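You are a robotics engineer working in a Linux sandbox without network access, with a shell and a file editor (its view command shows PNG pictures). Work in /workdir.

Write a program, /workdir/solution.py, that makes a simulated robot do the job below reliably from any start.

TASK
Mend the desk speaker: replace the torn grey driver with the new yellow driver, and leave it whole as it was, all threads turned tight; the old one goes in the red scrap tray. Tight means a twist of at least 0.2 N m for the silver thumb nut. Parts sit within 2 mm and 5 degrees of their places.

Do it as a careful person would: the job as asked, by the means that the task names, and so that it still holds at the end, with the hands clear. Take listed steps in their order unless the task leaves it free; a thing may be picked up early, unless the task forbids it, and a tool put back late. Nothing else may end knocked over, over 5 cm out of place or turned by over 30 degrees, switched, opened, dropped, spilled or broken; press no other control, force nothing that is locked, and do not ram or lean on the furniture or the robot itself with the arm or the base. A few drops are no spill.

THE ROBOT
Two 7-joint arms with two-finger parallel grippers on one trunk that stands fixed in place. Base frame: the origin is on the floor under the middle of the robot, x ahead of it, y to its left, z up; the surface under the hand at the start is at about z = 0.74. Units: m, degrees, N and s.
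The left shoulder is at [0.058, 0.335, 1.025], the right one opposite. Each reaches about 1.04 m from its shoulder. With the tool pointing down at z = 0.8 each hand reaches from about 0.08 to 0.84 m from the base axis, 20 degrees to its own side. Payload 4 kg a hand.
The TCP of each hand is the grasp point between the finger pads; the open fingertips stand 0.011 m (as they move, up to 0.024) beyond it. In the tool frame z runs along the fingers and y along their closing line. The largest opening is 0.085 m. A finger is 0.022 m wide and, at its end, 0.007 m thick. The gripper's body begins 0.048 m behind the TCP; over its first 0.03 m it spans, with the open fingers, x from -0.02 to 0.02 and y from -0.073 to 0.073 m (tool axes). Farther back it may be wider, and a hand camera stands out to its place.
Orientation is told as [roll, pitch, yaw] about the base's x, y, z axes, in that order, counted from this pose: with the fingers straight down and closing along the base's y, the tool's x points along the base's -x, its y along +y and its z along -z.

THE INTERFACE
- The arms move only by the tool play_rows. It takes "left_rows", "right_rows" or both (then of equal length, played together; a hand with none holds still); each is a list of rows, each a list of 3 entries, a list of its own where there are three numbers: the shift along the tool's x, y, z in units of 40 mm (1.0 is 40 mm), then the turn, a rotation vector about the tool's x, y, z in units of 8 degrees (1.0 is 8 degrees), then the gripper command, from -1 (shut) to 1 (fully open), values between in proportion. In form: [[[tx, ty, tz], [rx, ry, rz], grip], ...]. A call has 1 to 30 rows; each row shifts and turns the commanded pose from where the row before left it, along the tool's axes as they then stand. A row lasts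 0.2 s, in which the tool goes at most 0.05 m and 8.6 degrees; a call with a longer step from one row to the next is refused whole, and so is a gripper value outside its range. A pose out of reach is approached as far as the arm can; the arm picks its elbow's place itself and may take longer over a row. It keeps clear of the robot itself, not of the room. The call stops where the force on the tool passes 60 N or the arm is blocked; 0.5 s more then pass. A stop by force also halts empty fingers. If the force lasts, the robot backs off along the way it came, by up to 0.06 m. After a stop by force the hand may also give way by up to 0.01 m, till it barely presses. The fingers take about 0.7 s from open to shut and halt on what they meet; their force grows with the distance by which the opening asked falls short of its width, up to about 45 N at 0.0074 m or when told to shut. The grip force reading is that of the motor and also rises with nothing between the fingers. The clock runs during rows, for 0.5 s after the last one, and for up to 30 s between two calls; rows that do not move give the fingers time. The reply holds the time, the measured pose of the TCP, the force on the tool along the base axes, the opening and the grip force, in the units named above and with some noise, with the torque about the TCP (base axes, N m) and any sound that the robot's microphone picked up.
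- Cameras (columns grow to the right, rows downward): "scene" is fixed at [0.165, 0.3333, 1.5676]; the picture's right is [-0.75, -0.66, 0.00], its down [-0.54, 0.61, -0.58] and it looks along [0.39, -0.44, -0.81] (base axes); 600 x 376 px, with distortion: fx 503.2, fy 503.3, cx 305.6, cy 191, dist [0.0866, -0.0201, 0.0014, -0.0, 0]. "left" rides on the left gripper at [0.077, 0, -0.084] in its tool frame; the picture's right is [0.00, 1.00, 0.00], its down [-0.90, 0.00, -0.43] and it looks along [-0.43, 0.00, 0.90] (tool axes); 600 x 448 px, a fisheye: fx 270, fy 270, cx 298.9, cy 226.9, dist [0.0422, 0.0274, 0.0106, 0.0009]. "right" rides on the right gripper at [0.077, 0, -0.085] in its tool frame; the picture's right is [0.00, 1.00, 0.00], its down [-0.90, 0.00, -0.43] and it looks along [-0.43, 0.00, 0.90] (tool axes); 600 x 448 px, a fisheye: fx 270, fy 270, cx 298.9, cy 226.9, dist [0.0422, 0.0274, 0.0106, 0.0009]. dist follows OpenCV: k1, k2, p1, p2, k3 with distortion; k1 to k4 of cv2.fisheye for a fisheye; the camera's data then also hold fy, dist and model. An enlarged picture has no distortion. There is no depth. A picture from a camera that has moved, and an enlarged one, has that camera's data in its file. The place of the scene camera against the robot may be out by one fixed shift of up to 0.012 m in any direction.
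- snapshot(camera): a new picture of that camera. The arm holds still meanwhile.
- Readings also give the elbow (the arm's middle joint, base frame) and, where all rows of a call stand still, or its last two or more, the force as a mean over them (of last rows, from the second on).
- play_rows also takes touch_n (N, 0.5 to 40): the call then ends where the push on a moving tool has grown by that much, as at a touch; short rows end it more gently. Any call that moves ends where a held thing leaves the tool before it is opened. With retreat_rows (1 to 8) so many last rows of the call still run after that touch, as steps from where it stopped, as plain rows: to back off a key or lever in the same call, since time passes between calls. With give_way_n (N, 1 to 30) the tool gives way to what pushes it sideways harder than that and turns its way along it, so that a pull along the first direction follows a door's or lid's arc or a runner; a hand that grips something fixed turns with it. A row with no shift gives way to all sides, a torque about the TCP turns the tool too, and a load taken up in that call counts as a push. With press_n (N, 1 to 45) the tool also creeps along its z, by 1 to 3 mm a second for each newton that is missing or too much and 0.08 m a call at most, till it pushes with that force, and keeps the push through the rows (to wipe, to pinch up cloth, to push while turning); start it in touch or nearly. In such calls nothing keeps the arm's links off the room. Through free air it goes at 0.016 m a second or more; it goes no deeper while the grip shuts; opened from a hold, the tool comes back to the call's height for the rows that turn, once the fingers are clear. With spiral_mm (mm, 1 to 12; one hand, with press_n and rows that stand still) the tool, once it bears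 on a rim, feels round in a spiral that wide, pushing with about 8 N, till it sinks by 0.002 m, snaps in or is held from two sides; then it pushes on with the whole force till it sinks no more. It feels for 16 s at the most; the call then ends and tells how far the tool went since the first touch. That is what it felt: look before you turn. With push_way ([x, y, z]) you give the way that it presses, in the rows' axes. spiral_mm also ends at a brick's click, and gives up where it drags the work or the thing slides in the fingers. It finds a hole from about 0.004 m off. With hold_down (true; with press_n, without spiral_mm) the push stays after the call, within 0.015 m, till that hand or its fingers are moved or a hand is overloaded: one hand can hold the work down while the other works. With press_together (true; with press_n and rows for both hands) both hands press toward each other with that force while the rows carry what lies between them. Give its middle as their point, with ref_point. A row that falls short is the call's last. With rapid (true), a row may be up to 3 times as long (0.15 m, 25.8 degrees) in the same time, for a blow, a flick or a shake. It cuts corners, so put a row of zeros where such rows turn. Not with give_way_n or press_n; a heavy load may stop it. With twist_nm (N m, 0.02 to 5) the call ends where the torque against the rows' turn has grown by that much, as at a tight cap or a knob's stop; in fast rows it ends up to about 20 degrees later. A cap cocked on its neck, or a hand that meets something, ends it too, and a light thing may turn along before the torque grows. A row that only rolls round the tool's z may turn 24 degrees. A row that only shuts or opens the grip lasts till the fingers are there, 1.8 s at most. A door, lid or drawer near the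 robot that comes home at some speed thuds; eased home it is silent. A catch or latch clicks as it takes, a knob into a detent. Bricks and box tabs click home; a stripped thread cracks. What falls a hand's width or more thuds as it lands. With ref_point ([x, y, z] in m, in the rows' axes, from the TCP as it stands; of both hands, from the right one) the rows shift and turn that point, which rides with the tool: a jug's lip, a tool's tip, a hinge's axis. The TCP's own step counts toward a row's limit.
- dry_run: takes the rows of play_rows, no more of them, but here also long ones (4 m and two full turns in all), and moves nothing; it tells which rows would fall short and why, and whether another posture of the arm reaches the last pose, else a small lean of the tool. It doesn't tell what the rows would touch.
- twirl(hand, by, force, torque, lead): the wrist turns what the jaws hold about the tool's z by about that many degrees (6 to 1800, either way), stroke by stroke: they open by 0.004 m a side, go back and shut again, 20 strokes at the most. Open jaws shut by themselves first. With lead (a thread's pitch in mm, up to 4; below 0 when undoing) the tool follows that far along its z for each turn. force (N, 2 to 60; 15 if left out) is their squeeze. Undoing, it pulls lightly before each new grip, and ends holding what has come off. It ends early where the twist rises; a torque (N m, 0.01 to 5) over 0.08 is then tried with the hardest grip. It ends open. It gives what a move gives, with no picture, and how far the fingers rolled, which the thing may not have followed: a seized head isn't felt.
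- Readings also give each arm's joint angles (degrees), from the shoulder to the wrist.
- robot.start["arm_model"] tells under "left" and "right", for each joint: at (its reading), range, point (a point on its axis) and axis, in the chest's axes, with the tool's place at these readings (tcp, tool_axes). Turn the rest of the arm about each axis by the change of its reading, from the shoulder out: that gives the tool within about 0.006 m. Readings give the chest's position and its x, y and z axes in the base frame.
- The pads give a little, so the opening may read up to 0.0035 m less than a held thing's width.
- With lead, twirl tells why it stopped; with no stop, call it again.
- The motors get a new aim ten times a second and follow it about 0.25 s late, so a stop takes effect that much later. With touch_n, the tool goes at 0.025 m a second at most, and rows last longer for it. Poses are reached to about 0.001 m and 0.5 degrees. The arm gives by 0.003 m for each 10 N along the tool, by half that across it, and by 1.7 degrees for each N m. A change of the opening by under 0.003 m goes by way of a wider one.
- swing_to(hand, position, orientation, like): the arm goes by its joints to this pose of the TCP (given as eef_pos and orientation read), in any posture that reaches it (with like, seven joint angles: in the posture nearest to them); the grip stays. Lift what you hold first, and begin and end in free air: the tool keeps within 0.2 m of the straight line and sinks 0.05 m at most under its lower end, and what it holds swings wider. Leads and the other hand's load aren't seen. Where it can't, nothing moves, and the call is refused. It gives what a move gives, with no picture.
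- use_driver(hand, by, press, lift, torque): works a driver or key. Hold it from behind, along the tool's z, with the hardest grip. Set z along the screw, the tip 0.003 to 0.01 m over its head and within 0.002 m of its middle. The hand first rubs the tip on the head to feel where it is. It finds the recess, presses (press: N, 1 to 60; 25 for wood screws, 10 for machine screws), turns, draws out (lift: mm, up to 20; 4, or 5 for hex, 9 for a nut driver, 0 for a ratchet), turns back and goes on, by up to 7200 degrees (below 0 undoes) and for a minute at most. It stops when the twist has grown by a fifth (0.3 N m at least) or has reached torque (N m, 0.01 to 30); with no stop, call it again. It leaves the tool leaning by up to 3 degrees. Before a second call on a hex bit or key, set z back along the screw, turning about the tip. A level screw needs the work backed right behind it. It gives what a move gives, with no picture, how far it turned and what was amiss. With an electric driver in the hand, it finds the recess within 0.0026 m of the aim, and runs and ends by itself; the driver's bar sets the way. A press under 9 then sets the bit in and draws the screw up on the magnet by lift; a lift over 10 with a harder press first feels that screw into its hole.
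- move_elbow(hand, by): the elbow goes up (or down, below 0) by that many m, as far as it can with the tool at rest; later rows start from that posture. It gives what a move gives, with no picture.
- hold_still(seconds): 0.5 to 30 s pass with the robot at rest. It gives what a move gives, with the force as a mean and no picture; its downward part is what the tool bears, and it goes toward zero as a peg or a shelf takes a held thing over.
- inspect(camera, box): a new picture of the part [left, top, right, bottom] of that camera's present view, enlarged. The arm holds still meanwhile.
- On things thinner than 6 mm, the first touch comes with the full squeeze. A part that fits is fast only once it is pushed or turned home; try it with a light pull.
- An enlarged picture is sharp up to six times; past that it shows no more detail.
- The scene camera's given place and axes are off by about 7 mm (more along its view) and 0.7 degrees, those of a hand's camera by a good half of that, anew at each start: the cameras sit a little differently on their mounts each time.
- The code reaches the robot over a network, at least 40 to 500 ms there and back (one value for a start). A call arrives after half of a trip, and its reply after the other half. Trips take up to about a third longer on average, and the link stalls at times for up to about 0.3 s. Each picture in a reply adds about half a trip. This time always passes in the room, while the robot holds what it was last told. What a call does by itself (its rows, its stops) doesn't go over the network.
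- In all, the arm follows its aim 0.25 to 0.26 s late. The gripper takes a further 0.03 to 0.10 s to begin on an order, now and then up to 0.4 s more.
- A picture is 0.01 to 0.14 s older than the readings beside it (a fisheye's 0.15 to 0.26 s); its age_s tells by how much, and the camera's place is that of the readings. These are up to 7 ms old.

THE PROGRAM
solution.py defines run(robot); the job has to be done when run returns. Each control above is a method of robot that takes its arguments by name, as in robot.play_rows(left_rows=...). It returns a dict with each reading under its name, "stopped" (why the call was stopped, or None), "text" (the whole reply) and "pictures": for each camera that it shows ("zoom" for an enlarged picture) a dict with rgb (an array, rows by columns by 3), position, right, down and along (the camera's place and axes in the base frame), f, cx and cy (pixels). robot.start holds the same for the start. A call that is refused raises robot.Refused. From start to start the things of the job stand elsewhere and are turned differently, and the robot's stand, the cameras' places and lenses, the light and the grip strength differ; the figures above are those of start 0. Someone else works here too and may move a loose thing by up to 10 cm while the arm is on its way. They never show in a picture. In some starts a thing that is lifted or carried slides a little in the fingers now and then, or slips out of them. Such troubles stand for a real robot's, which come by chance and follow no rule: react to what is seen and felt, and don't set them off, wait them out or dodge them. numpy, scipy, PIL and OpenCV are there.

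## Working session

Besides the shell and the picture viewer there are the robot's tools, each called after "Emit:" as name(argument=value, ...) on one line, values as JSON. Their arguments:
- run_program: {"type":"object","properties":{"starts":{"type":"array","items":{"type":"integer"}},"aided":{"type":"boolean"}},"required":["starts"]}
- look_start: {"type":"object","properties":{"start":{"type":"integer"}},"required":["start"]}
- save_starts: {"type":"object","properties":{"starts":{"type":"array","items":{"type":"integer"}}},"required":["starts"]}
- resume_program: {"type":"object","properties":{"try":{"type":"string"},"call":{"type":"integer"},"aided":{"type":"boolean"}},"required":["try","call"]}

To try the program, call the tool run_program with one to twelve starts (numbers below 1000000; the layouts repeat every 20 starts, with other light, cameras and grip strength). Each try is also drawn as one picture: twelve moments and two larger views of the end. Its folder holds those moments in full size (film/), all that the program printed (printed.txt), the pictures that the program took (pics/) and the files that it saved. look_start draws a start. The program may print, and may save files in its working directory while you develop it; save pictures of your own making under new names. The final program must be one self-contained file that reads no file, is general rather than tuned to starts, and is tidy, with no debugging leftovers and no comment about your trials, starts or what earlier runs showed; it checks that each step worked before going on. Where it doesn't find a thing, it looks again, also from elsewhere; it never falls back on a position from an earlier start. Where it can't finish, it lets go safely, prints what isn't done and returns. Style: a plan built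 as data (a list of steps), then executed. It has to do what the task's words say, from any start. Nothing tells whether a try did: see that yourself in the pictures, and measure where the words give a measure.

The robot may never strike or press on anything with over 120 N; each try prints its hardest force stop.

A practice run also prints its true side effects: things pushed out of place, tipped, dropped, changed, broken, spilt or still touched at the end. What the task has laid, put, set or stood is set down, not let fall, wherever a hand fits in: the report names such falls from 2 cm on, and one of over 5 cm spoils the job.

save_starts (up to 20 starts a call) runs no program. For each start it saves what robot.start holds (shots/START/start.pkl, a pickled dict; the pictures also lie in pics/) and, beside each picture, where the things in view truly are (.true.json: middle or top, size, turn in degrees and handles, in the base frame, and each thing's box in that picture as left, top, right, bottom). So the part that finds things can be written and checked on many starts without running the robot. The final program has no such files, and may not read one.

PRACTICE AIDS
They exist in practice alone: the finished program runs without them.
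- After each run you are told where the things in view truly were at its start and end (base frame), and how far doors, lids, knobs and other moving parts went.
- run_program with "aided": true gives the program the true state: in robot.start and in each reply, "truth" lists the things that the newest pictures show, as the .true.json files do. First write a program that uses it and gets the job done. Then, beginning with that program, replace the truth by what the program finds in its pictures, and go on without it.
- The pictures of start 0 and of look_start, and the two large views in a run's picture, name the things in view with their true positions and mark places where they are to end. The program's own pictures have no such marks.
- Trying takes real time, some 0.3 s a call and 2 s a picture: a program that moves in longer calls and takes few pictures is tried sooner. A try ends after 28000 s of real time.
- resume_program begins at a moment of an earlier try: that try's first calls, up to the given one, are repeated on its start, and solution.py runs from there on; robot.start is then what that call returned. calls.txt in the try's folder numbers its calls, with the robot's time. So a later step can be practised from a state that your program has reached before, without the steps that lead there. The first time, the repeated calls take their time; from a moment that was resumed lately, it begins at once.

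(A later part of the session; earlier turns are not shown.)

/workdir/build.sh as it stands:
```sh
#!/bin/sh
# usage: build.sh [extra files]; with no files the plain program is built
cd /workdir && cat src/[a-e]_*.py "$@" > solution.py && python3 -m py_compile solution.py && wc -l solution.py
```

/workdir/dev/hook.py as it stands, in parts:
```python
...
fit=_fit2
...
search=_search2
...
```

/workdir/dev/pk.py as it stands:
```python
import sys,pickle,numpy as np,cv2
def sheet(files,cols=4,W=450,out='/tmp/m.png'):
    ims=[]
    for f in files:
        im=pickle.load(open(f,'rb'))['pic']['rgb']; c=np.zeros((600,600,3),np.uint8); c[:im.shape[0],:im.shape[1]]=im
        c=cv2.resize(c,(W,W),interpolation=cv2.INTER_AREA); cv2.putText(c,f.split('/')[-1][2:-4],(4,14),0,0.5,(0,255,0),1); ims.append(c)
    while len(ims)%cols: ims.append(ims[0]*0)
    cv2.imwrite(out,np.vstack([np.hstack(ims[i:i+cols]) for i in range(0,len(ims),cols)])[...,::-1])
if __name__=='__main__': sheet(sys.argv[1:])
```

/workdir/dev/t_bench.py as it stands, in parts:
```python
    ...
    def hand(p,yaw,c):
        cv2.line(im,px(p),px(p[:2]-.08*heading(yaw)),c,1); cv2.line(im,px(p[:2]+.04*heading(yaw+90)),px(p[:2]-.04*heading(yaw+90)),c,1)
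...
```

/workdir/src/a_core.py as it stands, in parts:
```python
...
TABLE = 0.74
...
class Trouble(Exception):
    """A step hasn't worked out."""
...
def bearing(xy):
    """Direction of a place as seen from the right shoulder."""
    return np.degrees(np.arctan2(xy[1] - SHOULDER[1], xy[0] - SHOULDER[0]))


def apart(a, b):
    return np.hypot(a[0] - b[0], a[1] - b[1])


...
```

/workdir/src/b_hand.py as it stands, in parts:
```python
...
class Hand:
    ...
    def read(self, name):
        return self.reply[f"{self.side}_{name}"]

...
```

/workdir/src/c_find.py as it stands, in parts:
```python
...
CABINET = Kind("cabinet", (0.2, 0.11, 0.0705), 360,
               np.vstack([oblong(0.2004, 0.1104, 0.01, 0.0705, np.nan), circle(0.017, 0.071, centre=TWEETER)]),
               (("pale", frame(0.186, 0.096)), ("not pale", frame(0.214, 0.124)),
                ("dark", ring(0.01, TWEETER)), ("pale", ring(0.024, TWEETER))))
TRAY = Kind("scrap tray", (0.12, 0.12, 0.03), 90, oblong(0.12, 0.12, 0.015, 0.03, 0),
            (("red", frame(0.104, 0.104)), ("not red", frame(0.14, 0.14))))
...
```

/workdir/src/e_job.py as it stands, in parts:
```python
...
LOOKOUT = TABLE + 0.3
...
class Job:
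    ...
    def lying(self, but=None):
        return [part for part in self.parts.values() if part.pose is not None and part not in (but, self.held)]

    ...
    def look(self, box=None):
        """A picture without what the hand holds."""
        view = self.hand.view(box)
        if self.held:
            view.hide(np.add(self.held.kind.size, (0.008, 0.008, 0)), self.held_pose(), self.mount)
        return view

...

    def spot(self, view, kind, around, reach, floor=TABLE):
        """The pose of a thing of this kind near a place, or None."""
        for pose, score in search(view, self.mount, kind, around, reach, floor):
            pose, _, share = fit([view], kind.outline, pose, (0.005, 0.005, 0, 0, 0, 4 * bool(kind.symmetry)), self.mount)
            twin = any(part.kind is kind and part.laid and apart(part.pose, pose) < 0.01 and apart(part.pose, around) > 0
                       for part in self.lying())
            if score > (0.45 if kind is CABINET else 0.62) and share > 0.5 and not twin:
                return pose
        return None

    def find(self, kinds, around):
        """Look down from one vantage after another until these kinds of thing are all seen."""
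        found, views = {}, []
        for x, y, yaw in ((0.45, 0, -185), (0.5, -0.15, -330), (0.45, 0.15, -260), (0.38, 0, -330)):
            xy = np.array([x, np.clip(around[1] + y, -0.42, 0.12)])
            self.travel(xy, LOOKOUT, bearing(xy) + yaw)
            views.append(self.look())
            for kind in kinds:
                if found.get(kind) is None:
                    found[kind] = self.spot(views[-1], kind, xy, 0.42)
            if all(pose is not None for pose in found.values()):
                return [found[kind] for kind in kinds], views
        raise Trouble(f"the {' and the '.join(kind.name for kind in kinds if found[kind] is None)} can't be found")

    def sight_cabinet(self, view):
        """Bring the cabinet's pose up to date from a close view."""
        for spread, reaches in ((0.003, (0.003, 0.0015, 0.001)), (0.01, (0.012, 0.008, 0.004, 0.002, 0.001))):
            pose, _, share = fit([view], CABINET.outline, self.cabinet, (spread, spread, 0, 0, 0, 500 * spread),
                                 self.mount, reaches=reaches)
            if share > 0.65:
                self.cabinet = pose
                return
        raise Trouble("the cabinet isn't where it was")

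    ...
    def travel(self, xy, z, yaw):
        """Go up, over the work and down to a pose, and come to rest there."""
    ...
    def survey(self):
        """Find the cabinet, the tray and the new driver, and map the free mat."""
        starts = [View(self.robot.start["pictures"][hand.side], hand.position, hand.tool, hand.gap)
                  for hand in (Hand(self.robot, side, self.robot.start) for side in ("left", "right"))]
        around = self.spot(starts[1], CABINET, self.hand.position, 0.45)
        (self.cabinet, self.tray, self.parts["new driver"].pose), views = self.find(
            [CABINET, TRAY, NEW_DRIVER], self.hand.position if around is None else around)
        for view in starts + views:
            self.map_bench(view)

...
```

```bash
cd /workdir && sed -n '/== shuffle/,$p' runs/020_start9/log.txt | grep -vE '^      view|tray|cabinet' | sed 's/ j7.*el [-0-9.]*//' | cut -c1-190 | head -22; ls runs/020_start1/*.pkl | head -30 | xargs -n1 basename | tr '\n' ' '; cd dev; python3 pk.py ../runs/020_start1/z_017* ../runs/020_start1/z_022* ../runs/020_start1/z_024* ../runs/020_start1/z_026* ../runs/020_start1/z_028* ../runs/020_start1/z_030*
```

```text
== shuffle new driver sim 22 real 39
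 12 travel       25.9 [ 0.4571 -0.3236  0.8228] y-314 e [-1.4  1.1 -0.9] [ 0.   0.  -0.2] F [-0.3, -0.4, -0.2] T 0.03 g 0.0692 0.1  
      search new driver [([0.46, -0.327], 1.0)]
      fit 013_above_lying new driver [ 0.4606 -0.3261  0.74    0.      0.      0.    ] moved [0.8 1.4 0. ] share 1.00 err [0.6 0.9] z 0.74 yaw -82.0 tilt 0
 14 lower_over   27.4 [ 0.4595 -0.3262  0.8009] y-314 e [-1.1 -0.1 -0.8] [-0.   0.1 -0.2] F [0.8, -0.4, 0.1] T -0.02 g 0.0692 0.0  
 15 lower_over   28.7 [ 0.4603 -0.3266  0.7904] y-314 e [-0.3 -0.5 -0.1] [ 0.1  0.1 -0.2] F [0.2, -0.9, -0.4] T -0.03 g 0.0692 0.1  
 16 lift         30.2 [ 0.4607 -0.3262  0.7907] y-314 e [0.2 0.  0.2] [0.  0.1 0.3] F [-0.2, -0.3, -0.4] T 0.02 g 0.0001 36.5  
## shuffle new driver: the fingers haven't closed on the new driver
 17 recover      31.4 [ 0.4607 -0.3262  0.7906] y-313 e [ 0.   0.  -0.1] [-0. -0.  0.] F [0.5, 0.3, 0.0] T -0.02 g 0.0129 0.0  
 18 travel       37.2 [ 0.449  -0.1827  1.0385] y-164 e [-1.  -1.1 -1.5] [ 0.1 -0.4 -0.2] F [-0.7, 0.3, 0.7] T -0.01 g 0.0129 0.1  
 20 travel       42.2 [ 0.4988 -0.3301  1.0414] y-330 e [-1.2  1.5  1.4] [-0.2 -0.1  0.1] F [0.5, 0.8, 0.2] T 0.0 g 0.0129 0.0  
 22 travel       45.8 [ 0.4603 -0.3252  0.8237] y-309 e [-0.3  0.9 -0. ] [-0.1 -0.1 -0.2] F [0.3, 0.9, 0.0] T 0.02 g 0.0697 0.0  
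      search new driver []
 24 travel       50.8 [ 0.4498 -0.3273  1.0405] y-184 e [-0.2 -1.2  0.5] [-0.2 -0.1 -0.1] F [-1.1, 0.4, -0.5] T -0.01 g 0.0697 0.0  
      search new driver [([0.524, -0.266], 1.0)]
      fit 025_find new driver [ 0.5244 -0.2647  0.74    0.      0.      0.    ] moved [0.2 1.2 0. ] share 1.00 err [0.4 0.3] z 0.74 yaw -83.0 tilt 0
 26 travel       56.4 [ 0.5251 -0.2637  0.8221] y-326 e [ 0.7  1.  -1.6] [-0.1  0.1  0. ] F [0.0, 0.2, -0.4] T -0.01 g 0.0697 0.0  
      search new driver [([0.523, -0.266], 1.0)]
      fit 027_above_lying new driver [ 0.5246 -0.2646  0.74    0.      0.      0.    ] moved [1.6 1.5 0. ] share 1.00 err [0.6 0.4] z 0.74 yaw -83.0 tilt 0
 28 lower_over   57.9 [ 0.5243 -0.2642  0.8011] y-326 e [-0.3  0.4 -0.6] [ 0.   0.1 -0.1] F [-0.6, 0.0, -0.7] T -0.03 g 0.0697 0.0  
 29 lower_over   59.2 [ 0.5255 -0.2655  0.7902] y-326 e [ 0.9 -0.9 -0.3] [-0.1  0.1  0. ] F [0.1, 0.2, -0.8] T -0.01 g 0.0697 0.0  
 30 lift         61.1 [ 0.5255 -0.2651  0.7907] y-326 e [ 0.7 -0.2  0.3] [-0.   0.1  0. ] F [-0.1, 0.2, 0.7] T -0.07 g 0.0552 44.2  
s_001.pkl s_003.pkl s_011.pkl s_058.pkl z_003_find.pkl z_005_calibrate.pkl z_007_calibrate.pkl z_009_calibrate.pkl z_011_calibrate.pkl z_013_above_lying.pkl z_017_held.pkl z_018_shuffle.pkl z_022_find.pkl z_024_above_lying.pkl z_026_find.pkl z_028_find.pkl z_030_find.pkl z_032_find.pkl z_035_find.pkl z_037_above_lying.pkl z_039_find.pkl z_041_find.pkl z_043_find.pkl z_045_find.pkl z_048_find.pkl z_050_above_lying.pkl z_052_find.pkl z_054_find.pkl z_056_find.pkl z_058_find.pkl 
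```

View /tmp/m.png

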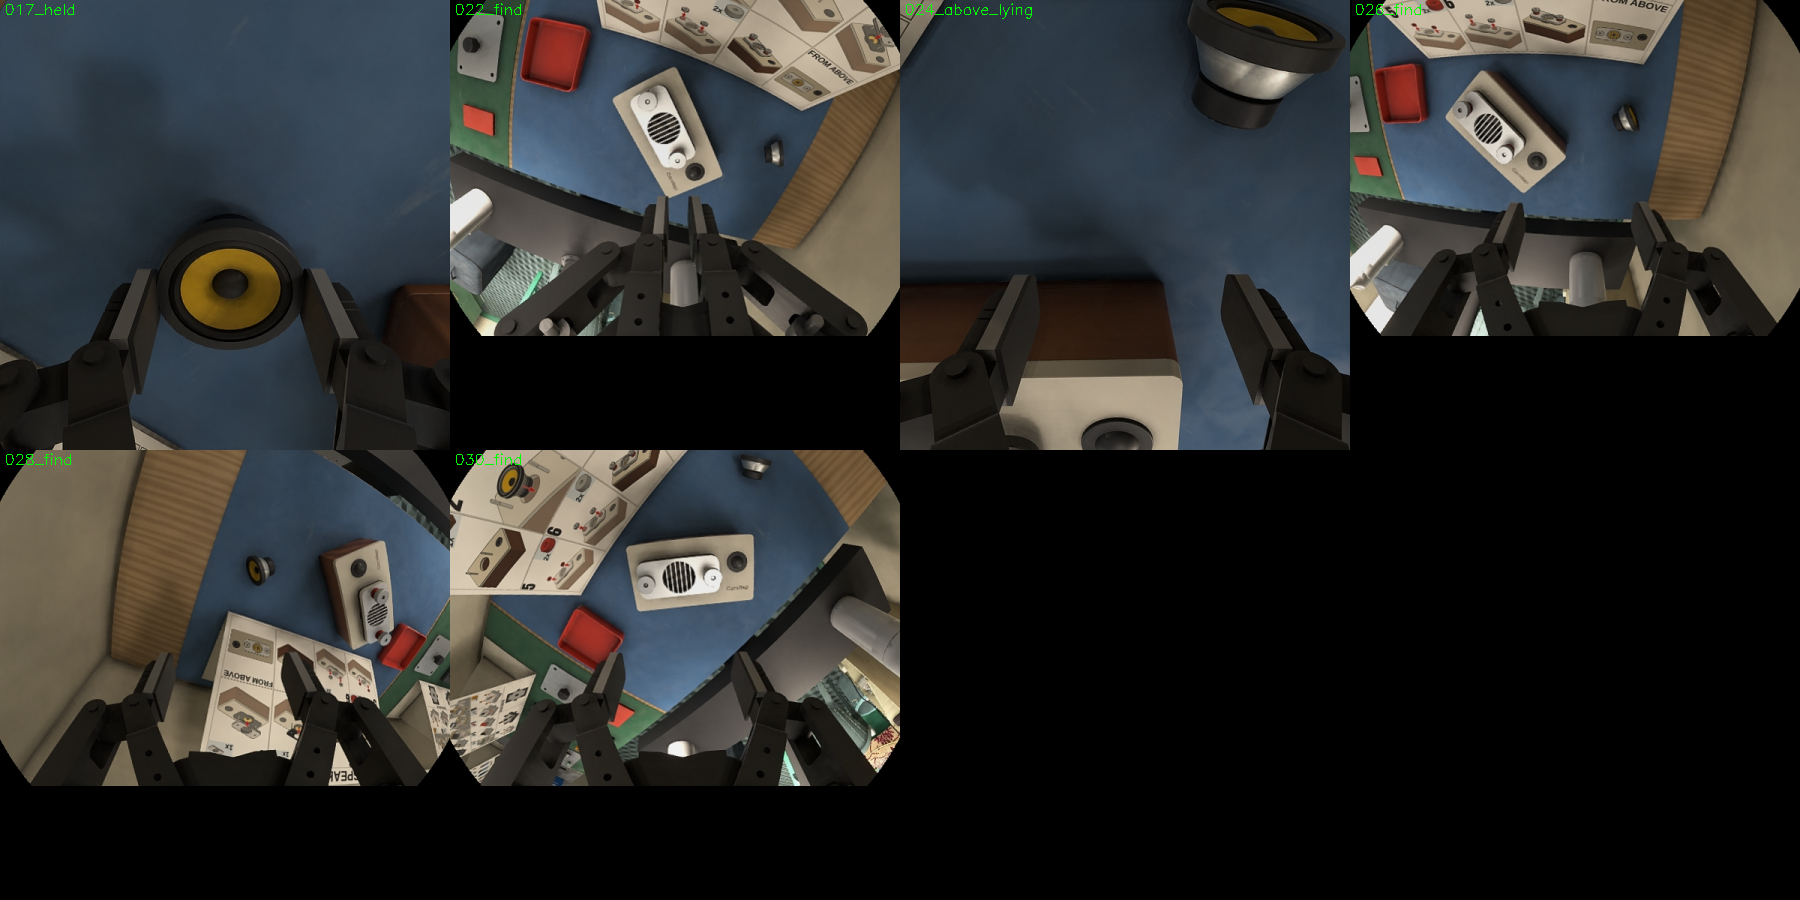

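```bash
cd /workdir && python3 - <<'E'
p='src/e_job.py'; s=open(p).read()
old=s[s.index("    def spot(self"):s.index("    def sight_cabinet")]
new='''    def spot(self, view, kind, around, reach, floor=TABLE):
        """The pose of a thing of this kind near a place, or None."""
        for pose, score in search(view, self.mount, kind, around, reach, floor):
            twin = any(part.kind is kind and part.laid and apart(part.pose, pose) < 0.01 and apart(part.pose, around) > 0
                       for part in self.lying())
            if score > (0.45 if kind is CABINET else 0.62) and not twin:
                pose, _, share = fit([view], kind.outline, pose, (0.005, 0.005, 0, 0, 0, 4 * bool(kind.symmetry)), self.mount)
                if share > (0.3 if kind is TRAY else 0.5):
                    return pose
        return None

    def find(self, kinds, around, earlier=()):
        """Look down from one vantage after another until these kinds of thing are all seen."""
        found, views = {}, []
        for x, y, yaw in ((0.47, 0, -185), (0.5, -0.15, -330), (0.47, 0.15, -260), (0.38, 0, -330)):
            xy = np.array([x, np.clip(around[1] + y, -0.42, 0.12)])
            self.travel(xy, LOOKOUT, bearing(xy) + yaw)
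            views.append(self.look())
            for kind in kinds:
                for view in (views[-1], *earlier):
                    if found.get(kind) is None:
                        found[kind] = self.spot(view, kind, xy, 0.42)
            if all(pose is not None for pose in found.values()):
                return [found[kind] for kind in kinds], views
        raise Trouble(f"the {' and the '.join(kind.name for kind in kinds if found[kind] is None)} can't be found")

'''
s=s.replace(old,new)
s=s.replace("self.hand.position if around is None else around)","self.hand.position if around is None else around, starts)")
open(p,'w').write(s)
E
./build.sh dev/hook.py
```

```text
1079 solution.py
```

Emit:
run_program(starts=[0,1,3,7], aided=true)

```text
start 0: the program ran to its end; ended at 351 s after 141 calls; force stops 0; side effects: none; picture: runs/021_start0/film.png
truly, at the start (base frame, m): wooden speaker cabinet middle [0.513, -0.054, 0.796], turned -93.0 degrees; new yellow driver middle [0.542, -0.27, 0.758], turned -107.0 degrees; black clamp plate middle [0.514, -0.03, 0.82], turned -93.0 degrees; silver grille middle [0.514, -0.03, 0.826], turned -93.0 degrees; red rubber washer middle [0.516, 0.017, 0.835], turned -93.0 degrees; red rubber washer middle [0.511, -0.077, 0.835], turned -93.0 degrees; silver thumb nut middle [0.516, 0.017, 0.847], turned -93.0 degrees; silver thumb nut middle [0.511, -0.077, 0.847], turned -93.0 degrees; torn grey driver middle [0.514, -0.03, 0.8], turned -93.0 degrees; scrap top [0.61, 0.205, 0.744], turned -90.0 degrees; red scrap tray middle [0.61, 0.205, 0.755], turned -90.0 degrees; desk speaker leaflet middle [0.716, -0.103, 0.873], turned -89.0 degrees; red silicone pad middle [0.425, 0.405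, 0.744], turned 0.0 degrees; press plate middle [0.595, 0.415, 0.757], turned -90.0 degrees; yellow buffer middle [0.442, 0.55, 0.746], turned -90.0 degrees; black thumb nut middle [0.382, 0.539, 0.747], turned -90.0 degrees
truly, at the end (base frame, m): wooden speaker cabinet middle [0.514, -0.056, 0.796], turned -93.0 degrees; new yellow driver middle [0.542, -0.27, 0.758], turned -107.0 degrees; black clamp plate middle [0.39, 0.07, 0.742], turned -70.0 degrees; silver grille middle [0.471, 0.159, 0.745], turned -40.0 degrees; red rubber washer middle [0.55, 0.101, 0.744], turned -49.0 degrees; red rubber washer middle [0.53, -0.188, 0.744], turned -79.0 degrees; silver thumb nut middle [0.408, -0.15, 0.747], turned 32.0 degrees; silver thumb nut middle [0.371, -0.08, 0.747], turned 2.0 degrees; torn grey driver middle [0.611, 0.201, 0.762], turned -100.0 degrees; scrap top [0.61, 0.205, 0.744], turned -90.0 degrees; red scrap tray middle [0.61, 0.205, 0.755], turned -90.0 degrees; press plate middle [0.595, 0.415, 0.757], turned -90.0 degrees; desk speaker leaflet middle [0.716, -0.103, 0.873], turned -89.0 degrees; red silicone pad middle [0.425, 0.405, 0.744], turned 0.0 degrees; black thumb nut middle [0.382, 0.539, 0.747], turned -90.0 degrees; yellow buffer middle [0.442, 0.55, 0.746], turned -90.0 degrees
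340 scrap old driver: the old driver isn't seen in the tray
343 scrap old driver: the arm fell short
345 scrap old driver: the arm fell short
348 scrap old driver: the arm fell short
350 While stopping: the arm fell short
351 While stopping: the arm fell short
351 Not done: scrap old driver; install new driver; install clamp plate; install grille; install inner washer; install outer washer; start nut inner nut; run down inner nut; start nut outer nut; level outer nut; level inner nut; tighten outer nut; tighten inner nut; tighten outer nut; check seated outer nut; check seated inner nut; withdraw

start 1: the program ran to its end; ended at 388 s after 171 calls; force stops 0; side effects: none; picture: runs/021_start1/film.png
truly, at the start (base frame, m): wooden speaker cabinet middle [0.435, -0.152, 0.796], turned -135.0 degrees; new yellow driver middle [0.447, -0.336, 0.758], turned -103.0 degrees; black clamp plate middle [0.452, -0.135, 0.82], turned -135.0 degrees; silver grille middle [0.452, -0.135, 0.826], turned -135.0 degrees; red rubber washer middle [0.486, -0.102, 0.835], turned -135.0 degrees; red rubber washer middle [0.419, -0.169, 0.835], turned -135.0 degrees; silver thumb nut middle [0.486, -0.102, 0.847], turned -135.0 degrees; silver thumb nut middle [0.419, -0.169, 0.847], turned -135.0 degrees; torn grey driver middle [0.452, -0.135, 0.8], turned -135.0 degrees; scrap top [0.51, 0.105, 0.744], turned -90.0 degrees; red scrap tray middle [0.51, 0.105, 0.755], turned -90.0 degrees; desk speaker leaflet middle [0.671, -0.181, 0.873], turned -91.0 degrees; press plate middle [0.495, 0.315, 0.757], turned -90.0 degrees; red silicone pad middle [0.325, 0.305, 0.744], turned 0.0 degrees
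truly, at the end (base frame, m): wooden speaker cabinet middle [0.434, -0.152, 0.796], turned -132.0 degrees; new yellow driver middle [0.447, -0.336, 0.758], turned -103.0 degrees; black clamp plate middle [0.369, 0.0, 0.742], turned -170.0 degrees; silver grille middle [0.361, 0.13, 0.745], turned -10.0 degrees; red rubber washer middle [0.28, -0.04, 0.744], turned -95.0 degrees; red rubber washer middle [0.33, -0.26, 0.744], turned -120.0 degrees; silver thumb nut middle [0.309, -0.1, 0.747], turned -114.0 degrees; silver thumb nut middle [0.5, -0.229, 0.747], turned -156.0 degrees; torn grey driver middle [0.526, 0.078, 0.767], turned -159.0 degrees; scrap top [0.51, 0.104, 0.744], turned -90.0 degrees; desk speaker leaflet middle [0.671, -0.181, 0.873], turned -91.0 degrees; yellow buffer middle [0.342, 0.45, 0.746], turned -90.0 degrees; black thumb nut middle [0.282, 0.439, 0.747], turned -90.0 degrees; yellow buffer middle [0.342, 0.505, 0.746], turned -90.0 degrees; black thumb nut middle [0.282, 0.501, 0.747], turned -90.0 degrees; red silicone pad middle [0.325, 0.305, 0.744], turned 0.0 degrees
320 scrap old driver: the old driver isn't seen in the tray
335 scrap old driver: stopped in row 8 (right hand): the held thing left the tool; the commanded pose is now the measured one
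358 scrap old driver: the old driver can't be found
381 scrap old driver: the old driver can't be found
388 Not done: scrap old driver; install new driver; install clamp plate; install grille; install inner washer; install outer washer; start nut inner nut; run down inner nut; start nut outer nut; level outer nut; level inner nut; tighten outer nut; tighten inner nut; tighten outer nut; check seated outer nut; check seated inner nut; withdraw

start 3: the program ran to its end; ended at 185 s after 73 calls; force stops 1, the hardest at 60 N; side effects: none; picture: runs/021_start3/film.png
truly, at the start (base frame, m): wooden speaker cabinet middle [0.49, -0.166, 0.796], turned -91.0 degrees; new yellow driver middle [0.516, -0.3, 0.758], turned -82.0 degrees; black clamp plate middle [0.49, -0.142, 0.82], turned -91.0 degrees; silver grille middle [0.49, -0.142, 0.826], turned -91.0 degrees; red rubber washer middle [0.491, -0.095, 0.835], turned -91.0 degrees; red rubber washer middle [0.489, -0.189, 0.835], turned -91.0 degrees; silver thumb nut middle [0.491, -0.095, 0.847], turned -91.0 degrees; silver thumb nut middle [0.489, -0.189, 0.847], turned -91.0 degrees; torn grey driver middle [0.49, -0.142, 0.8], turned -91.0 degrees; scrap top [0.487, 0.077, 0.744], turned -170.0 degrees; red scrap tray middle [0.487, 0.077, 0.755], turned -170.0 degrees; desk speaker leaflet middle [0.687, -0.079, 0.873], turned -87.0 degrees; press plate middle [0.495, 0.365, 0.757], turned -90.0 degrees; red silicone pad middle [0.325, 0.355, 0.744], turned 0.0 degrees
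truly, at the end (base frame, m): wooden speaker cabinet middle [0.394, -0.135, 0.796], turned 54.0 degrees; new yellow driver middle [0.441, -0.428, 0.756], turned -60.0 degrees; black clamp plate middle [0.38, -0.154, 0.82], turned 54.0 degrees; silver grille middle [0.38, -0.154, 0.827], turned 54.0 degrees; red rubber washer middle [0.353, -0.192, 0.835], turned 53.0 degrees; red rubber washer middle [0.407, -0.116, 0.836], turned 5.0 degrees; silver thumb nut middle [0.352, -0.192, 0.847], turned 54.0 degrees; silver thumb nut middle [0.408, -0.116, 0.853], turned -17.0 degrees; torn grey driver middle [0.38, -0.154, 0.8], turned 66.0 degrees; scrap top [0.487, 0.077, 0.744], turned -170.0 degrees; black thumb nut middle [0.282, 0.489, 0.747], turned -90.0 degrees; red silicone pad middle [0.325, 0.355, 0.744], turned 0.0 degrees; yellow buffer middle [0.342, 0.5, 0.746], turned -90.0 degrees; black thumb nut middle [0.282, 0.551, 0.747], turned -90.0 degrees; yellow buffer middle [0.342, 0.555, 0.746], turned -90.0 degrees; press plate middle [0.495, 0.365, 0.757], turned -90.0 degrees
114 unscrew inner nut: stopped in row 18 (right hand): the force on the tool passed its limit at 60 N (the readings are from after the stop); the commanded pose is now the measured one
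132 unscrew inner nut: the cabinet can't be found
149 unscrew inner nut: the cabinet can't be found
166 unscrew inner nut: the cabinet can't be found
183 While stopping: the cabinet can't be found
185 Not done: unscrew inner nut; unscrew outer nut; remove inner washer; remove outer washer; remove grille; remove clamp plate; scrap old driver; install new driver; install clamp plate; install grille; install inner washer; install outer washer; start nut inner nut; run down inner nut; start nut outer nut; level outer nut; level inner nut; tighten outer nut; tighten inner nut; tighten outer nut; check seated outer nut; check seated inner nut; withdraw

start 7: the program ran to its end; ended at 454 s after 184 calls; force stops 0; side effects: none; picture: runs/021_start7/film.png
truly, at the start (base frame, m): wooden speaker cabinet middle [0.409, -0.09, 0.796], turned -100.0 degrees; new yellow driver middle [0.48, -0.182, 0.758], turned -77.0 degrees; black clamp plate middle [0.413, -0.066, 0.82], turned -100.0 degrees; silver grille middle [0.413, -0.066, 0.826], turned -100.0 degrees; red rubber washer middle [0.422, -0.02, 0.835], turned -100.0 degrees; red rubber washer middle [0.405, -0.113, 0.835], turned -100.0 degrees; silver thumb nut middle [0.422, -0.02, 0.847], turned -100.0 degrees; silver thumb nut middle [0.405, -0.113, 0.847], turned -100.0 degrees; torn grey driver middle [0.413, -0.066, 0.8], turned -100.0 degrees; scrap top [0.431, 0.127, 0.744], turned 103.0 degrees; red scrap tray middle [0.431, 0.127, 0.755], turned 103.0 degrees; desk speaker leaflet middle [0.686, -0.084, 0.873], turned -101.0 degrees
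truly, at the end (base frame, m): wooden speaker cabinet middle [0.409, -0.087, 0.796], turned -99.0 degrees; new yellow driver middle [0.48, -0.182, 0.758], turned -77.0 degrees; black clamp plate middle [0.539, 0.03, 0.742], turned -110.0 degrees; silver grille middle [0.36, -0.26, 0.745], turned -140.0 degrees; red rubber washer middle [0.501, -0.07, 0.744], turned -8.0 degrees; red rubber washer middle [0.481, -0.28, 0.744], turned -98.0 degrees; silver thumb nut middle [0.32, 0.109, 0.747], turned -158.0 degrees; silver thumb nut middle [0.307, 0.039, 0.747], turned 39.0 degrees; torn grey driver middle [0.432, 0.129, 0.762], turned -99.0 degrees; scrap top [0.431, 0.127, 0.744], turned 103.0 degrees; desk speaker leaflet middle [0.686, -0.084, 0.873], turned -101.0 degrees; red silicone pad middle [0.375, 0.455, 0.744], turned 0.0 degrees; red scrap tray middle [0.431, 0.127, 0.755], turned 103.0 degrees; black thumb nut middle [0.332, 0.589, 0.747], turned -90.0 degrees; yellow buffer middle [0.392, 0.6, 0.746], turned -90.0 degrees; press plate middle [0.545, 0.465, 0.757], turned -90.0 degrees
358 scrap old driver: the old driver isn't seen in the tray
388 scrap old driver: the old driver isn't seen in the tray
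416 scrap old driver: the old driver isn't seen in the tray
445 scrap old driver: the old driver isn't seen in the tray
454 Not done: scrap old driver; install new driver; install clamp plate; install grille; install inner washer; install outer washer; start nut inner nut; run down inner nut; start nut outer nut; level outer nut; level inner nut; tighten outer nut; tighten inner nut; tighten outer nut; check seated outer nut; check seated inner nut; withdraw
```

```bash
cd /workdir; sed -n '/== unscrew/,$p' runs/021_start3/log.txt | grep -vE '^      view' | sed 's/ j7.*el [-0-9.]*//' | cut -c1-175 | head -48
```

```text
== unscrew inner nut sim 20 real 24
 12 travel       21.3 [ 0.4906 -0.1887  0.8962] y-331 e [1.3 0.4 0.2] [-0.1 -0.   0.2] F [-0.5, -0.3, 0.2] T -0.01 g 0.0395 0.1  
      fit 013_above_seat cabinet [  0.4897  -0.1659   0.74     0.       0.     268.9228] moved [-0.1  0.2  0. ] share 0.90 err [-0.3  0.1] z 0.74 yaw -91.0 tilt 0
 14 lower_over   22.3 [ 0.4901 -0.1877  0.8845] y-331 e [0.8 1.2 0.9] [-0.  -0.1  0.2] F [-0.4, 0.0, 0.0] T -0.02 g 0.0395 0.0  
 15 lower_over   23.7 [ 0.4884 -0.1889  0.8649] y-331 e [-0.9 -0.  -0.7] [-0.1 -0.  -0.4] F [0.9, 0.2, 0.0] T 0.0 g 0.0395 0.1  
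 17 stroke       25.2 [ 0.4886 -0.189   0.8648] y-331 e [-0.4 -0.1 -0.6] [-0.1 -0.  -0.2] F [-0.3, -0.3, 0.9] T 0.03 g 0.026 44.5  
 18 stroke       28.5 [ 0.4904 -0.1908  0.8644] y-111 e [ 1.4 -1.9 -1.5] [-0.1 -0.   0.2] F [0.5, -1.1, -6.2] T 0.04 g 0.0252 45.1  
 19 stroke       34.1 [ 0.4904 -0.1918  0.8673] y-331 e [ 1.1 -2.9  1.1] [-0.3 -0.1 -0.4] F [1.5, -3.9, 0.7] T 0.0 g 0.0257 16.6  
 20 stroke       37.4 [ 0.49   -0.1905  0.8678] y-111 e [ 0.5 -1.2  0.8] [ 0.  -0.3  0.1] F [-1.6, -3.3, -4.9] T 0.01 g 0.0252 14.8  
 21 stroke       43.0 [ 0.4903 -0.1903  0.8682] y-331 e [ 1.  -1.4  1.4] [-0.  -0.1 -0.2] F [0.5, -4.0, 1.5] T 0.04 g 0.0259 17.2  
 22 stroke       46.3 [ 0.4887 -0.191   0.8679] y-111 e [-0.7 -1.9  0.2] [-0.2  0.  -0.3] F [-3.8, -4.6, 0.2] T -0.01 g 0.0251 14.4  
 23 stroke       51.6 [ 0.4904 -0.1894  0.8695] y-331 e [ 1.1 -0.5  2. ] [ 0.1  0.  -0. ] F [1.3, -3.3, 0.7] T -0.02 g 0.026 16.7  
 24 stroke       54.8 [ 0.4903 -0.1895  0.8693] y-111 e [ 0.8 -0.5  0.9] [-0.  -0.1 -0.1] F [-1.4, -2.7, 0.0] T 0.01 g 0.0252 14.6  
 25 stroke       59.7 [ 0.4902 -0.1893  0.8694] y-331 e [ 0.9 -0.4  1.3] [ 0.2 -0.1 -0.1] F [2.4, -3.3, 1.2] T 0.05 g 0.026 16.9  
 26 stroke       63.0 [ 0.4872 -0.1892  0.8695] y-111 e [-2.2 -0.3  0.6] [-0.1  0.3  0.1] F [-3.4, -3.0, -3.5] T -0.01 g 0.0252 15.0  
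 27 stroke       68.3 [ 0.4897 -0.1885  0.8691] y-331 e [0.4 0.4 0.4] [-0.1  0.  -0. ] F [0.7, -1.3, -0.2] T 0.0 g 0.026 17.1  
 28 stroke       71.5 [ 0.4911 -0.1898  0.8694] y-111 e [ 1.8 -1.   0. ] [ 0.  -0.3  0.3] F [-1.1, -3.8, -6.5] T -0.03 g 0.0254 15.1  
 29 stroke       77.2 [ 0.4907 -0.1891  0.8713] y-331 e [ 1.4 -0.2  2. ] [ 0.1 -0.  -0. ] F [2.5, -2.9, 0.1] T 0.01 g 0.0259 17.1  
 30 stroke       80.5 [ 0.4889 -0.1895  0.8712] y-111 e [-0.6 -0.6  1. ] [ 0.   0.1 -0. ] F [-2.3, -1.1, 0.3] T -0.01 g 0.0252 15.2  
 31 stroke       85.3 [ 0.491  -0.1896  0.8721] y-331 e [ 1.7 -0.7  2.2] [-0.2 -0.1 -0.3] F [3.1, -6.3, 2.4] T 0.03 g 0.0258 16.4  
 32 stroke       88.5 [ 0.4898 -0.1901  0.8723] y-111 e [ 0.3 -1.1  1.5] [0.  0.  0.1] F [-0.5, -4.2, -2.5] T -0.03 g 0.0255 16.4  
 33 stroke       94.4 [ 0.4894 -0.1874  0.8717] y-331 e [0.1 1.5 1.2] [-0.  -0.1  0.2] F [1.5, -2.1, 0.8] T -0.01 g 0.0252 13.0  
 34 stroke       97.9 [ 0.4872 -0.1876  0.8727] y-111 e [-2.1  1.1  1.4] [0.1 0.3 0.4] F [-2.5, -1.0, -2.5] T 0.0 g 0.0252 12.5  
 35 stroke      102.8 [ 0.4887 -0.1882  0.8723] y-331 e [-0.6  0.7  1.2] [ 0.  -0.1  0.1] F [2.8, -1.7, -0.4] T -0.02 g 0.0259 17.0  
 36 stroke      106.0 [ 0.4907 -0.19    0.8723] y-111 e [ 1.5 -1.2  0.4] [ 0.  -0.1  0.1] F [1.2, -4.1, -6.2] T -0.05 g 0.0251 15.1  
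 37 comes_off   107.3 [ 0.4899 -0.1886  0.8737] y-111 e [ 0.5  0.4 -2.3] [-0.2  0.2  0.1] F [-1.5, -3.3, -7.6] T 0.04 g 0.0251 14.6  
 38 lift        108.3 [ 0.4899 -0.1886  0.8738] y-111 e [ 0.3  0.3 -1.5] [-0.1  0.1  0.1] F [-0.3, -1.4, -8.1] T -0.02 g 0.0251 43.1  
 39 lift        109.4 [ 0.489  -0.1887  0.8806] y-111 e [-0.6  0.2 -0. ] [-0.1  0.   0.2] F [0.0, 2.1, -12.1] T 0.03 g 0.0251 43.5  
 40 travel      114.2 [ 0.3984 -0.3107  0.8611] y-280 e [-1.6 -0.7 83.5] [ 0.7 -0.5 -0.3] F [-1.1, 2.1, -7.8] T -0.01 g 0.0247 41.1 STOP  the force on the tool passed its limi
      > stops so far: 1, the hardest at 60 N
## unscrew inner nut: stopped in row 18 (right hand): the force on the tool passed its limit at 60 N (the readings are from after the stop); the commanded pose is now the meas
 41 travel      119.4 [ 0.4682 -0.1654  1.0354] y-163 e [-1.8  0.5 -4.6] [ 0.3 -0.2 -0.3] F [0.2, 0.0, -12.9] T -0.02 g 0.025 41.5  
      > stops so far: 1, the hardest at 60 N
      search cabinet []
      search scrap tray [([0.488, 0.074], 0.98), ([0.305, -0.256], 0.35), ([0.713, -0.055], 0.33), ([0.197, -0.127], 0.33)]
      fit 042_find scrap tray [0.4879 0.0736 0.74   0.     0.     9.5823] moved [-0.1 -0.5  0. ] share 0.68
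 43 travel      124.2 [ 0.5016 -0.3151  1.0426] y-328 e [1.6 0.8 2.6] [-0.1 -0.4  0.1] F [0.5, 0.2, -12.8] T 0.05 g 0.0247 40.9  
      > stops so far: 1, the hardest at 60 N
      search cabinet []
 45 travel      128.6 [ 0.4677 -0.0169  1.0381] y-222 e [-2.3 -1.  -1.9] [-0.1  0.1  0.1] F [0.6, 0.9, -12.4] T -0.03 g 0.0247 40.6  
      > stops so far: 1, the hardest at 60 N
      search cabinet []
 47 travel      132.0 [ 0.3804 -0.1654  1.0421] y-302 e [0.4 0.5 2.1] [-0.   0.1  0.1] F [0.0, -0.5, -12.8] T 0.0 g 0.0247 40.8  
      > stops so far: 1, the hardest at 60 N
      search cabinet []
## unscrew inner nut: the cabinet can't be found
 49 travel      136.2 [ 0.4691 -0.166   1.0388] y-163 e [-0.9 -0.1 -1.2] [ 0.1  0.1 -0.1] F [-0.1, 0.3, -11.9] T -0.01 g 0.0247 39.8  
      > stops so far: 1, the hardest at 60 N
```

```bash
cd /workdir && sed -n '/== remove inner/,$p' runs/021_start0/log.txt | grep -vE '^      view' | sed 's/ el [-0-9.]*//' | cut -c1-200 | head -90
```

```text
== remove inner washer sim 250 real 412
 80 travel      254.3 [ 0.5121 -0.0772  0.8944] y-273 e [-0.3  1.1 -1.6] [ 0.4  0.2 -0. ] F [0.1, -0.5, 0.0] T -0.01 g 0.0323 0.1 j7 -84.1  
      fit 081_above_seat cabinet [  0.5138  -0.056    0.74     0.       0.     267.3159] moved [ 0.3 -0.6  0. ] share 0.86 err [0.8 0. ] z 0.74 yaw -93.0 tilt 0
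 82 lower_over  255.7 [ 0.5123 -0.0793  0.8707] y-273 e [-0.4 -0.3  0.9] [ 0.   0.  -0.1] F [0.1, -0.7, -0.3] T 0.0 g 0.0323 0.1 j7 -82.5  
 83 lower_over  256.9 [ 0.5136 -0.0804  0.8573] y-273 e [ 0.9 -1.4  1. ] [-0.  -0.1 -0.1] F [-0.1, -0.2, -0.2] T -0.02 g 0.0323 0.1 j7 -81.8  
 84 lift        258.0 [ 0.5127 -0.0807  0.8573] y-273 e [-0.3 -1.3  0.7] [ 0.   0.  -0.1] F [-2.4, 0.0, 0.6] T 0.01 g 0.0198 44.5 j7 -81.8  
 85 lift        259.6 [ 0.5133 -0.0799  0.8812] y-273 e [ 0.3 -0.5  0.9] [ 0.1 -0.1 -0.1] F [0.3, -0.5, -0.6] T 0.01 g 0.0198 44.7 j7 -83.2  
 87 travel      263.4 [ 0.5303 -0.1911  0.7785] y-270 e [ 0.3 -1.1  1.2] [-0.1 -0.   0.1] F [0.0, -0.1, 0.7] T -0.01 g 0.0198 45.0 j7 -60.2  
 88 set_down    265.3 [ 0.5301 -0.1897  0.7665] y-270 e [0.  0.6 7.2] [-0.1 -0.1  0.1] F [-1.2, -0.3, 0.2] T 0.0 g 0.0198 44.6 j7 -59.8 STOP  the force on the tool changed by as much as was asked; the
 89 let_go      266.8 [ 0.531  -0.1901  0.7859] y-270 e [ 0.9 -0.4 -0.6] [0.3 0.2 0. ] F [-0.8, 0.1, 0.2] T -0.03 g 0.0338 0.1 j7 -60.9  
== remove outer washer sim 267 real 432
 90 travel      269.9 [0.5161 0.0146 0.8949] y-273 e [-1.  -0.3 -1.1] [ 0.1  0.4 -0. ] F [-0.5, -0.2, -0.1] T 0.03 g 0.0338 0.0 j7 -96.8  
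      fit 091_above_seat cabinet [  0.5144  -0.0565   0.74     0.       0.     267.5253] moved [ 0.6 -0.5  0. ] share 1.00 err [ 0.4 -0.5] z 0.74 yaw -93.0 tilt 0
 92 lower_over  271.4 [0.5177 0.0142 0.871 ] y-272 e [ 0.2 -0.3  1.2] [ 0.   0.4 -0.2] F [-0.2, -0.2, 0.0] T -0.03 g 0.0338 0.2 j7 -95.9  
 93 lower_over  272.7 [0.5183 0.0138 0.8566] y-272 e [ 0.8 -0.7  0.3] [0.  0.  0.1] F [0.9, -0.8, -0.2] T 0.0 g 0.0338 0.0 j7 -94.9  
 94 lift        274.0 [0.5176 0.0142 0.8565] y-272 e [-0.1 -0.1  0.1] [0.  0.1 0.1] F [-2.8, 0.0, 0.0] T 0.0 g 0.0195 45.0 j7 -94.9  
 95 lift        275.7 [0.5173 0.0138 0.8806] y-272 e [-0.4 -0.5  0.3] [ 0.1 -0.1  0.1] F [-0.2, -0.6, 0.3] T 0.0 g 0.0195 44.6 j7 -96.0  
 97 travel      280.0 [0.55   0.0998 0.7783] y-240 e [ 0.  -0.2  1. ] [ 0.  -0.2  0.1] F [-1.2, -0.1, -0.6] T 0.0 g 0.0195 44.9 j7 -76.2  
 98 set_down    282.0 [0.5507 0.0992 0.7656] y-240 e [ 0.7 -0.7  6.3] [ 0.  -0.2  0.1] F [0.0, 0.2, 0.7] T 0.05 g 0.0195 44.7 j7 -76.0 STOP  the force on the tool changed by as much as was asked; the 
 99 let_go      283.5 [0.5503 0.0986 0.7858] y-240 e [-0.4 -0.6  0.2] [ 0.1 -0.3  0. ] F [-0.5, 0.1, -0.4] T -0.02 g 0.0323 0.1 j7 -76.4  
== remove grille sim 284 real 453
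100 travel      286.6 [ 0.5152 -0.0335  0.8942] y-272 e [-0.2 -1.  -1.8] [0.2 0.1 0.2] F [-0.6, -0.5, -0.4] T -0.01 g 0.0704 0.1 j7 -90.2  
      fit 101_above_seat cabinet [  0.5144  -0.0561   0.74     0.       0.     267.3368] moved [0.  0.4 0. ] share 0.89 err [ 0.4 -0.1] z 0.74 yaw -93.0 tilt 0
102 lower_over  287.9 [ 0.5154 -0.0317  0.8568] y-273 e [-0.2  0.4  0.2] [ 0.2  0.1 -0.1] F [-1.1, -0.1, 0.5] T 0.02 g 0.0704 0.1 j7 -89.3  
103 lower_over  289.4 [ 0.5156 -0.032   0.844 ] y-273 e [0.  0.1 0.4] [ 0.2  0.1 -0. ] F [0.8, -0.2, -0.4] T -0.02 g 0.0704 0.0 j7 -88.7  
104 lift        291.2 [ 0.5157 -0.0315  0.8445] y-273 e [0.1 0.6 0.8] [-0.2 -0.   0.1] F [1.8, 2.2, 2.9] T 0.0 g 0.0573 44.6 j7 -89.0  
105 lift        293.3 [ 0.516  -0.0318  0.8773] y-273 e [0.4 0.3 0.7] [-0.2  0.  -0. ] F [0.0, 0.0, 0.1] T 0.0 g 0.0573 44.8 j7 -90.3  
107 travel      298.0 [0.4699 0.159  0.7739] y-220 e [-0.1 -1.   0.3] [-0.1  0.1  0.1] F [0.1, 0.6, -0.2] T 0.01 g 0.0573 44.1 j7 -64.9  
108 set_down    299.8 [0.4698 0.1598 0.7626] y-220 e [-0.2  0.1  7. ] [-0.1  0.1  0.1] F [0.2, -0.3, 0.2] T 0.05 g 0.0566 44.4 j7 -64.3 STOP  the force on the tool changed by as much as was asked; the
109 let_go      301.3 [0.4697 0.1603 0.7834] y-220 e [-0.1  0.5  0.8] [-0.1  0.1 -0. ] F [-0.5, 0.5, 0.3] T 0.0 g 0.07 0.0 j7 -65.0  
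== remove clamp plate sim 301 real 474
110 travel      304.8 [ 0.5148 -0.0311  0.8961] y-273 e [-0.8  1.   0.1] [-0.2 -0.1 -0.2] F [-0.1, -0.5, 0.0] T -0.01 g 0.0728 0.0 j7 -91.4  
      fit 111_above_seat cabinet [  0.5144  -0.0562   0.74     0.       0.     267.3255] moved [-0.1 -0.1  0. ] share 0.99 err [ 0.4 -0.2] z 0.74 yaw -93.0 tilt 0
112 lower_over  306.3 [ 0.5147 -0.0313  0.8467] y-273 e [-0.8  0.9 -0.2] [-0.2 -0.1 -0.2] F [-0.1, -0.4, -0.7] T -0.01 g 0.0728 0.1 j7 -89.3  
113 lower_over  307.6 [ 0.5149 -0.0319  0.8364] y-273 e [-0.6  0.3 -0.2] [-0.2 -0.1 -0.2] F [0.4, 0.1, 1.1] T -0.01 g 0.0728 0.0 j7 -88.8  
114 lift        309.4 [ 0.516  -0.0318  0.8368] y-273 e [0.7 0.3 0.3] [0.2 0.2 0.3] F [-0.8, 0.1, -0.4] T 0.03 g 0.0598 45.2 j7 -88.3  
115 lift        311.8 [ 0.5157 -0.033   0.8741] y-273 e [ 0.4 -0.9  0.5] [0.1 0.2 0.3] F [-0.5, 0.3, -0.5] T -0.03 g 0.0598 44.7 j7 -89.6  
117 travel      315.6 [0.3897 0.07   0.771 ] y-250 e [-0.3 -0.   0.4] [ 0.2 -0.2 -0.1] F [-0.3, -0.4, -2.4] T 0.06 g 0.0598 44.2 j7 -78.9  
118 set_down    317.6 [0.3903 0.0697 0.759 ] y-250 e [ 0.4 -0.3  6.4] [ 0.1 -0.1 -0.2] F [-0.3, 0.2, -0.5] T 0.03 g 0.0598 44.4 j7 -78.0 STOP  the force on the tool changed by as much as was asked; th
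119 let_go      319.1 [0.3895 0.0703 0.7802] y-250 e [-0.8  0.6  1.2] [ 0.2 -0.2  0.1] F [-0.5, -1.1, 0.3] T -0.01 g 0.0723 0.1 j7 -79.2  
== scrap old driver sim 319 real 493
120 travel      322.0 [ 0.5162 -0.032   0.896 ] y-273 e [0.7 0.2 0. ] [-0.1  0.2  0.5] F [0.4, 0.4, -0.7] T 0.0 g 0.0689 0.1 j7 -90.8  
      fit 121_above_seat cabinet [  0.5146  -0.0561   0.74     0.       0.     267.3466] moved [0.2 0.  0. ] share 1.00 err [ 0.6 -0.1] z 0.74 yaw -93.0 tilt 0
122 lower_over  323.6 [ 0.5158 -0.0319  0.8439] y-273 e [0.1 0.3 0.2] [-0.2  0.2 -0. ] F [-0.7, -0.6, -0.5] T 0.05 g 0.0689 0.1 j7 -89.1  
123 lower_over  324.9 [ 0.516  -0.0325  0.8321] y-273 e [ 0.3 -0.3 -0.4] [ 0.2 -0.1  0.1] F [-0.3, 0.2, -0.2] T 0.02 g 0.0689 0.1 j7 -88.1  
124 lift        326.5 [ 0.5157 -0.0323  0.8326] y-273 e [-0.1 -0.   0.2] [0.1 0.  0. ] F [0.0, -0.2, 0.2] T -0.03 g 0.0561 44.8 j7 -88.2  
125 lift        328.6 [ 0.5166 -0.0323  0.8656] y-273 e [ 0.8 -0.   0.1] [ 0.2 -0.  -0. ] F [0.2, -0.6, -1.2] T 0.02 g 0.0561 44.2 j7 -89.4  
126 travel      331.5 [0.607  0.2021 0.9224] y-271 e [-2.9 -0.8 -0.1] [-0.  0.  0.] F [-0.2, 0.7, -0.5] T 0.01 g 0.0561 44.7 j7 -119.9  
      search scrap tray [([0.61, 0.2], 0.78), ([0.676, 0.314], 0.33), ([0.586, 0.353], 0.31), ([0.607, 0.104], 0.31)]
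      fit 127_scrap scrap tray [0.6107 0.2005 0.74   0.     0.     0.0092] moved [0.8 0.6 0. ] share 1.00 err [ 0.7 -4.5] z 0.74 yaw -90.0 tilt 0
128 scrap       333.9 [0.6056 0.1949 0.8111] y-271 e [1.4 0.7 0.6] [ 0.  -0.1  0.1] F [0.9, 0.7, -0.8] T 0.0 g 0.0561 45.1 j7 -118.3  
129 set_down    335.9 [0.6043 0.1953 0.7964] y-270 e [-0.3  0.9  7.9] [ 0.  -0.1  0.1] F [-0.3, -0.4, -0.6] T -0.03 g 0.0561 44.8 j7 -117.8 STOP  the force on the tool changed by as much as was asked;
130 let_go      337.4 [0.6044 0.1947 0.8154] y-270 e [ 0.1 -0.6 -1. ] [0. 0. 0.] F [0.3, -0.1, 0.4] T -0.02 g 0.0695 0.1 j7 -118.0  
131 travel      339.9 [0.6051 0.195  0.8718] y-270 e [ 0.8 -0.1 -0.2] [-0.  -0.   0.1] F [0.1, -0.2, 0.2] T 0.0 g 0.0695 0.1 j7 -120.6  
      search old driver [([0.611, 0.201], 1.0)]
## scrap old driver: the old driver isn't seen in the tray
133 recover     341.2 [0.6051 0.195  0.8719] y-270 e [0.  0.  0.1] [-0.  -0.   0.1] F [0.9, 0.0, -0.3] T 0.04 g 0.0827 0.0 j7 -120.6  
134 travel      343.0 [0.6052 0.1949 0.9533] y-270 e [135.2 251.  -86.7] [  12.9    3.1 -118.7] F [0.3, -0.6, 0.0] T 0.01 g 0.0827 0.1 j7 -133.3 STOP the arm fell short 
## scrap old driver: the arm fell short
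135 recover     343.9 [0.6051 0.1949 0.9531] y-270 e [-0.1  0.  -0.2] [-0.  0. -0.] F [-0.3, 0.5, -0.3] T -0.02 g 0.0854 0.1 j7 -133.3  
136 travel      345.2 [0.6045 0.1944 0.9561] y-270 e [134.5 250.5 -83.9] [  12.9    3.1 -118.7] F [-0.1, -0.3, 0.7] T 0.0 g 0.0854 0.1 j7 -133.2 STOP the arm fell short 
## scrap old driver: the arm fell short
137 recover     346.1 [0.6045 0.1944 0.9562] y-270 e [0.  0.  0.1] [-0.  0. -0.] F [0.0, 0.2, -0.9] T -0.02 g 0.0854 0.1 j7 -133.2  
138 travel      347.6 [0.6037 0.1938 0.9579] y-269 e [133.7 249.9 -82.1] [  12.8    3.1 -118.7] F [-0.1, -0.1, -0.4] T 0.01 g 0.0854 0.1 j7 -132.9 STOP the arm fell short 
## scrap old driver: the arm fell short
139 recover     348.4 [0.6037 0.1938 0.9577] y-269 e [ 0.   0.  -0.2] [0. 0. 0.] F [0.1, -0.4, 0.2] T 0.03 g 0.0854 0.0 j7 -132.9  
140 travel      349.8 [0.6033 0.1927 0.9595] y-270 e [133.3 248.8 -80.5] [  12.8    3.  -118.8] F [-0.2, 0.0, 1.0] T -0.01 g 0.0854 0.1 j7 -133.3 STOP the arm fell short 
## While stopping: the arm fell short
141 travel      351.1 [0.6021 0.1922 0.9614] y-269 e [ -1.2  -0.5 -78.6] [-7.9  8.3  0. ] F [-0.6, -0.1, 0.5] T 0.02 g 0.0854 0.1 j7 -132.2 STOP the arm fell short 
## While stopping: the arm fell short
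## Not done: scrap old driver; install new driver; install clamp plate; install grille; install inner washer; install outer washer; start nut inner nut; run down inner nut; start nut outer nut; level 
```

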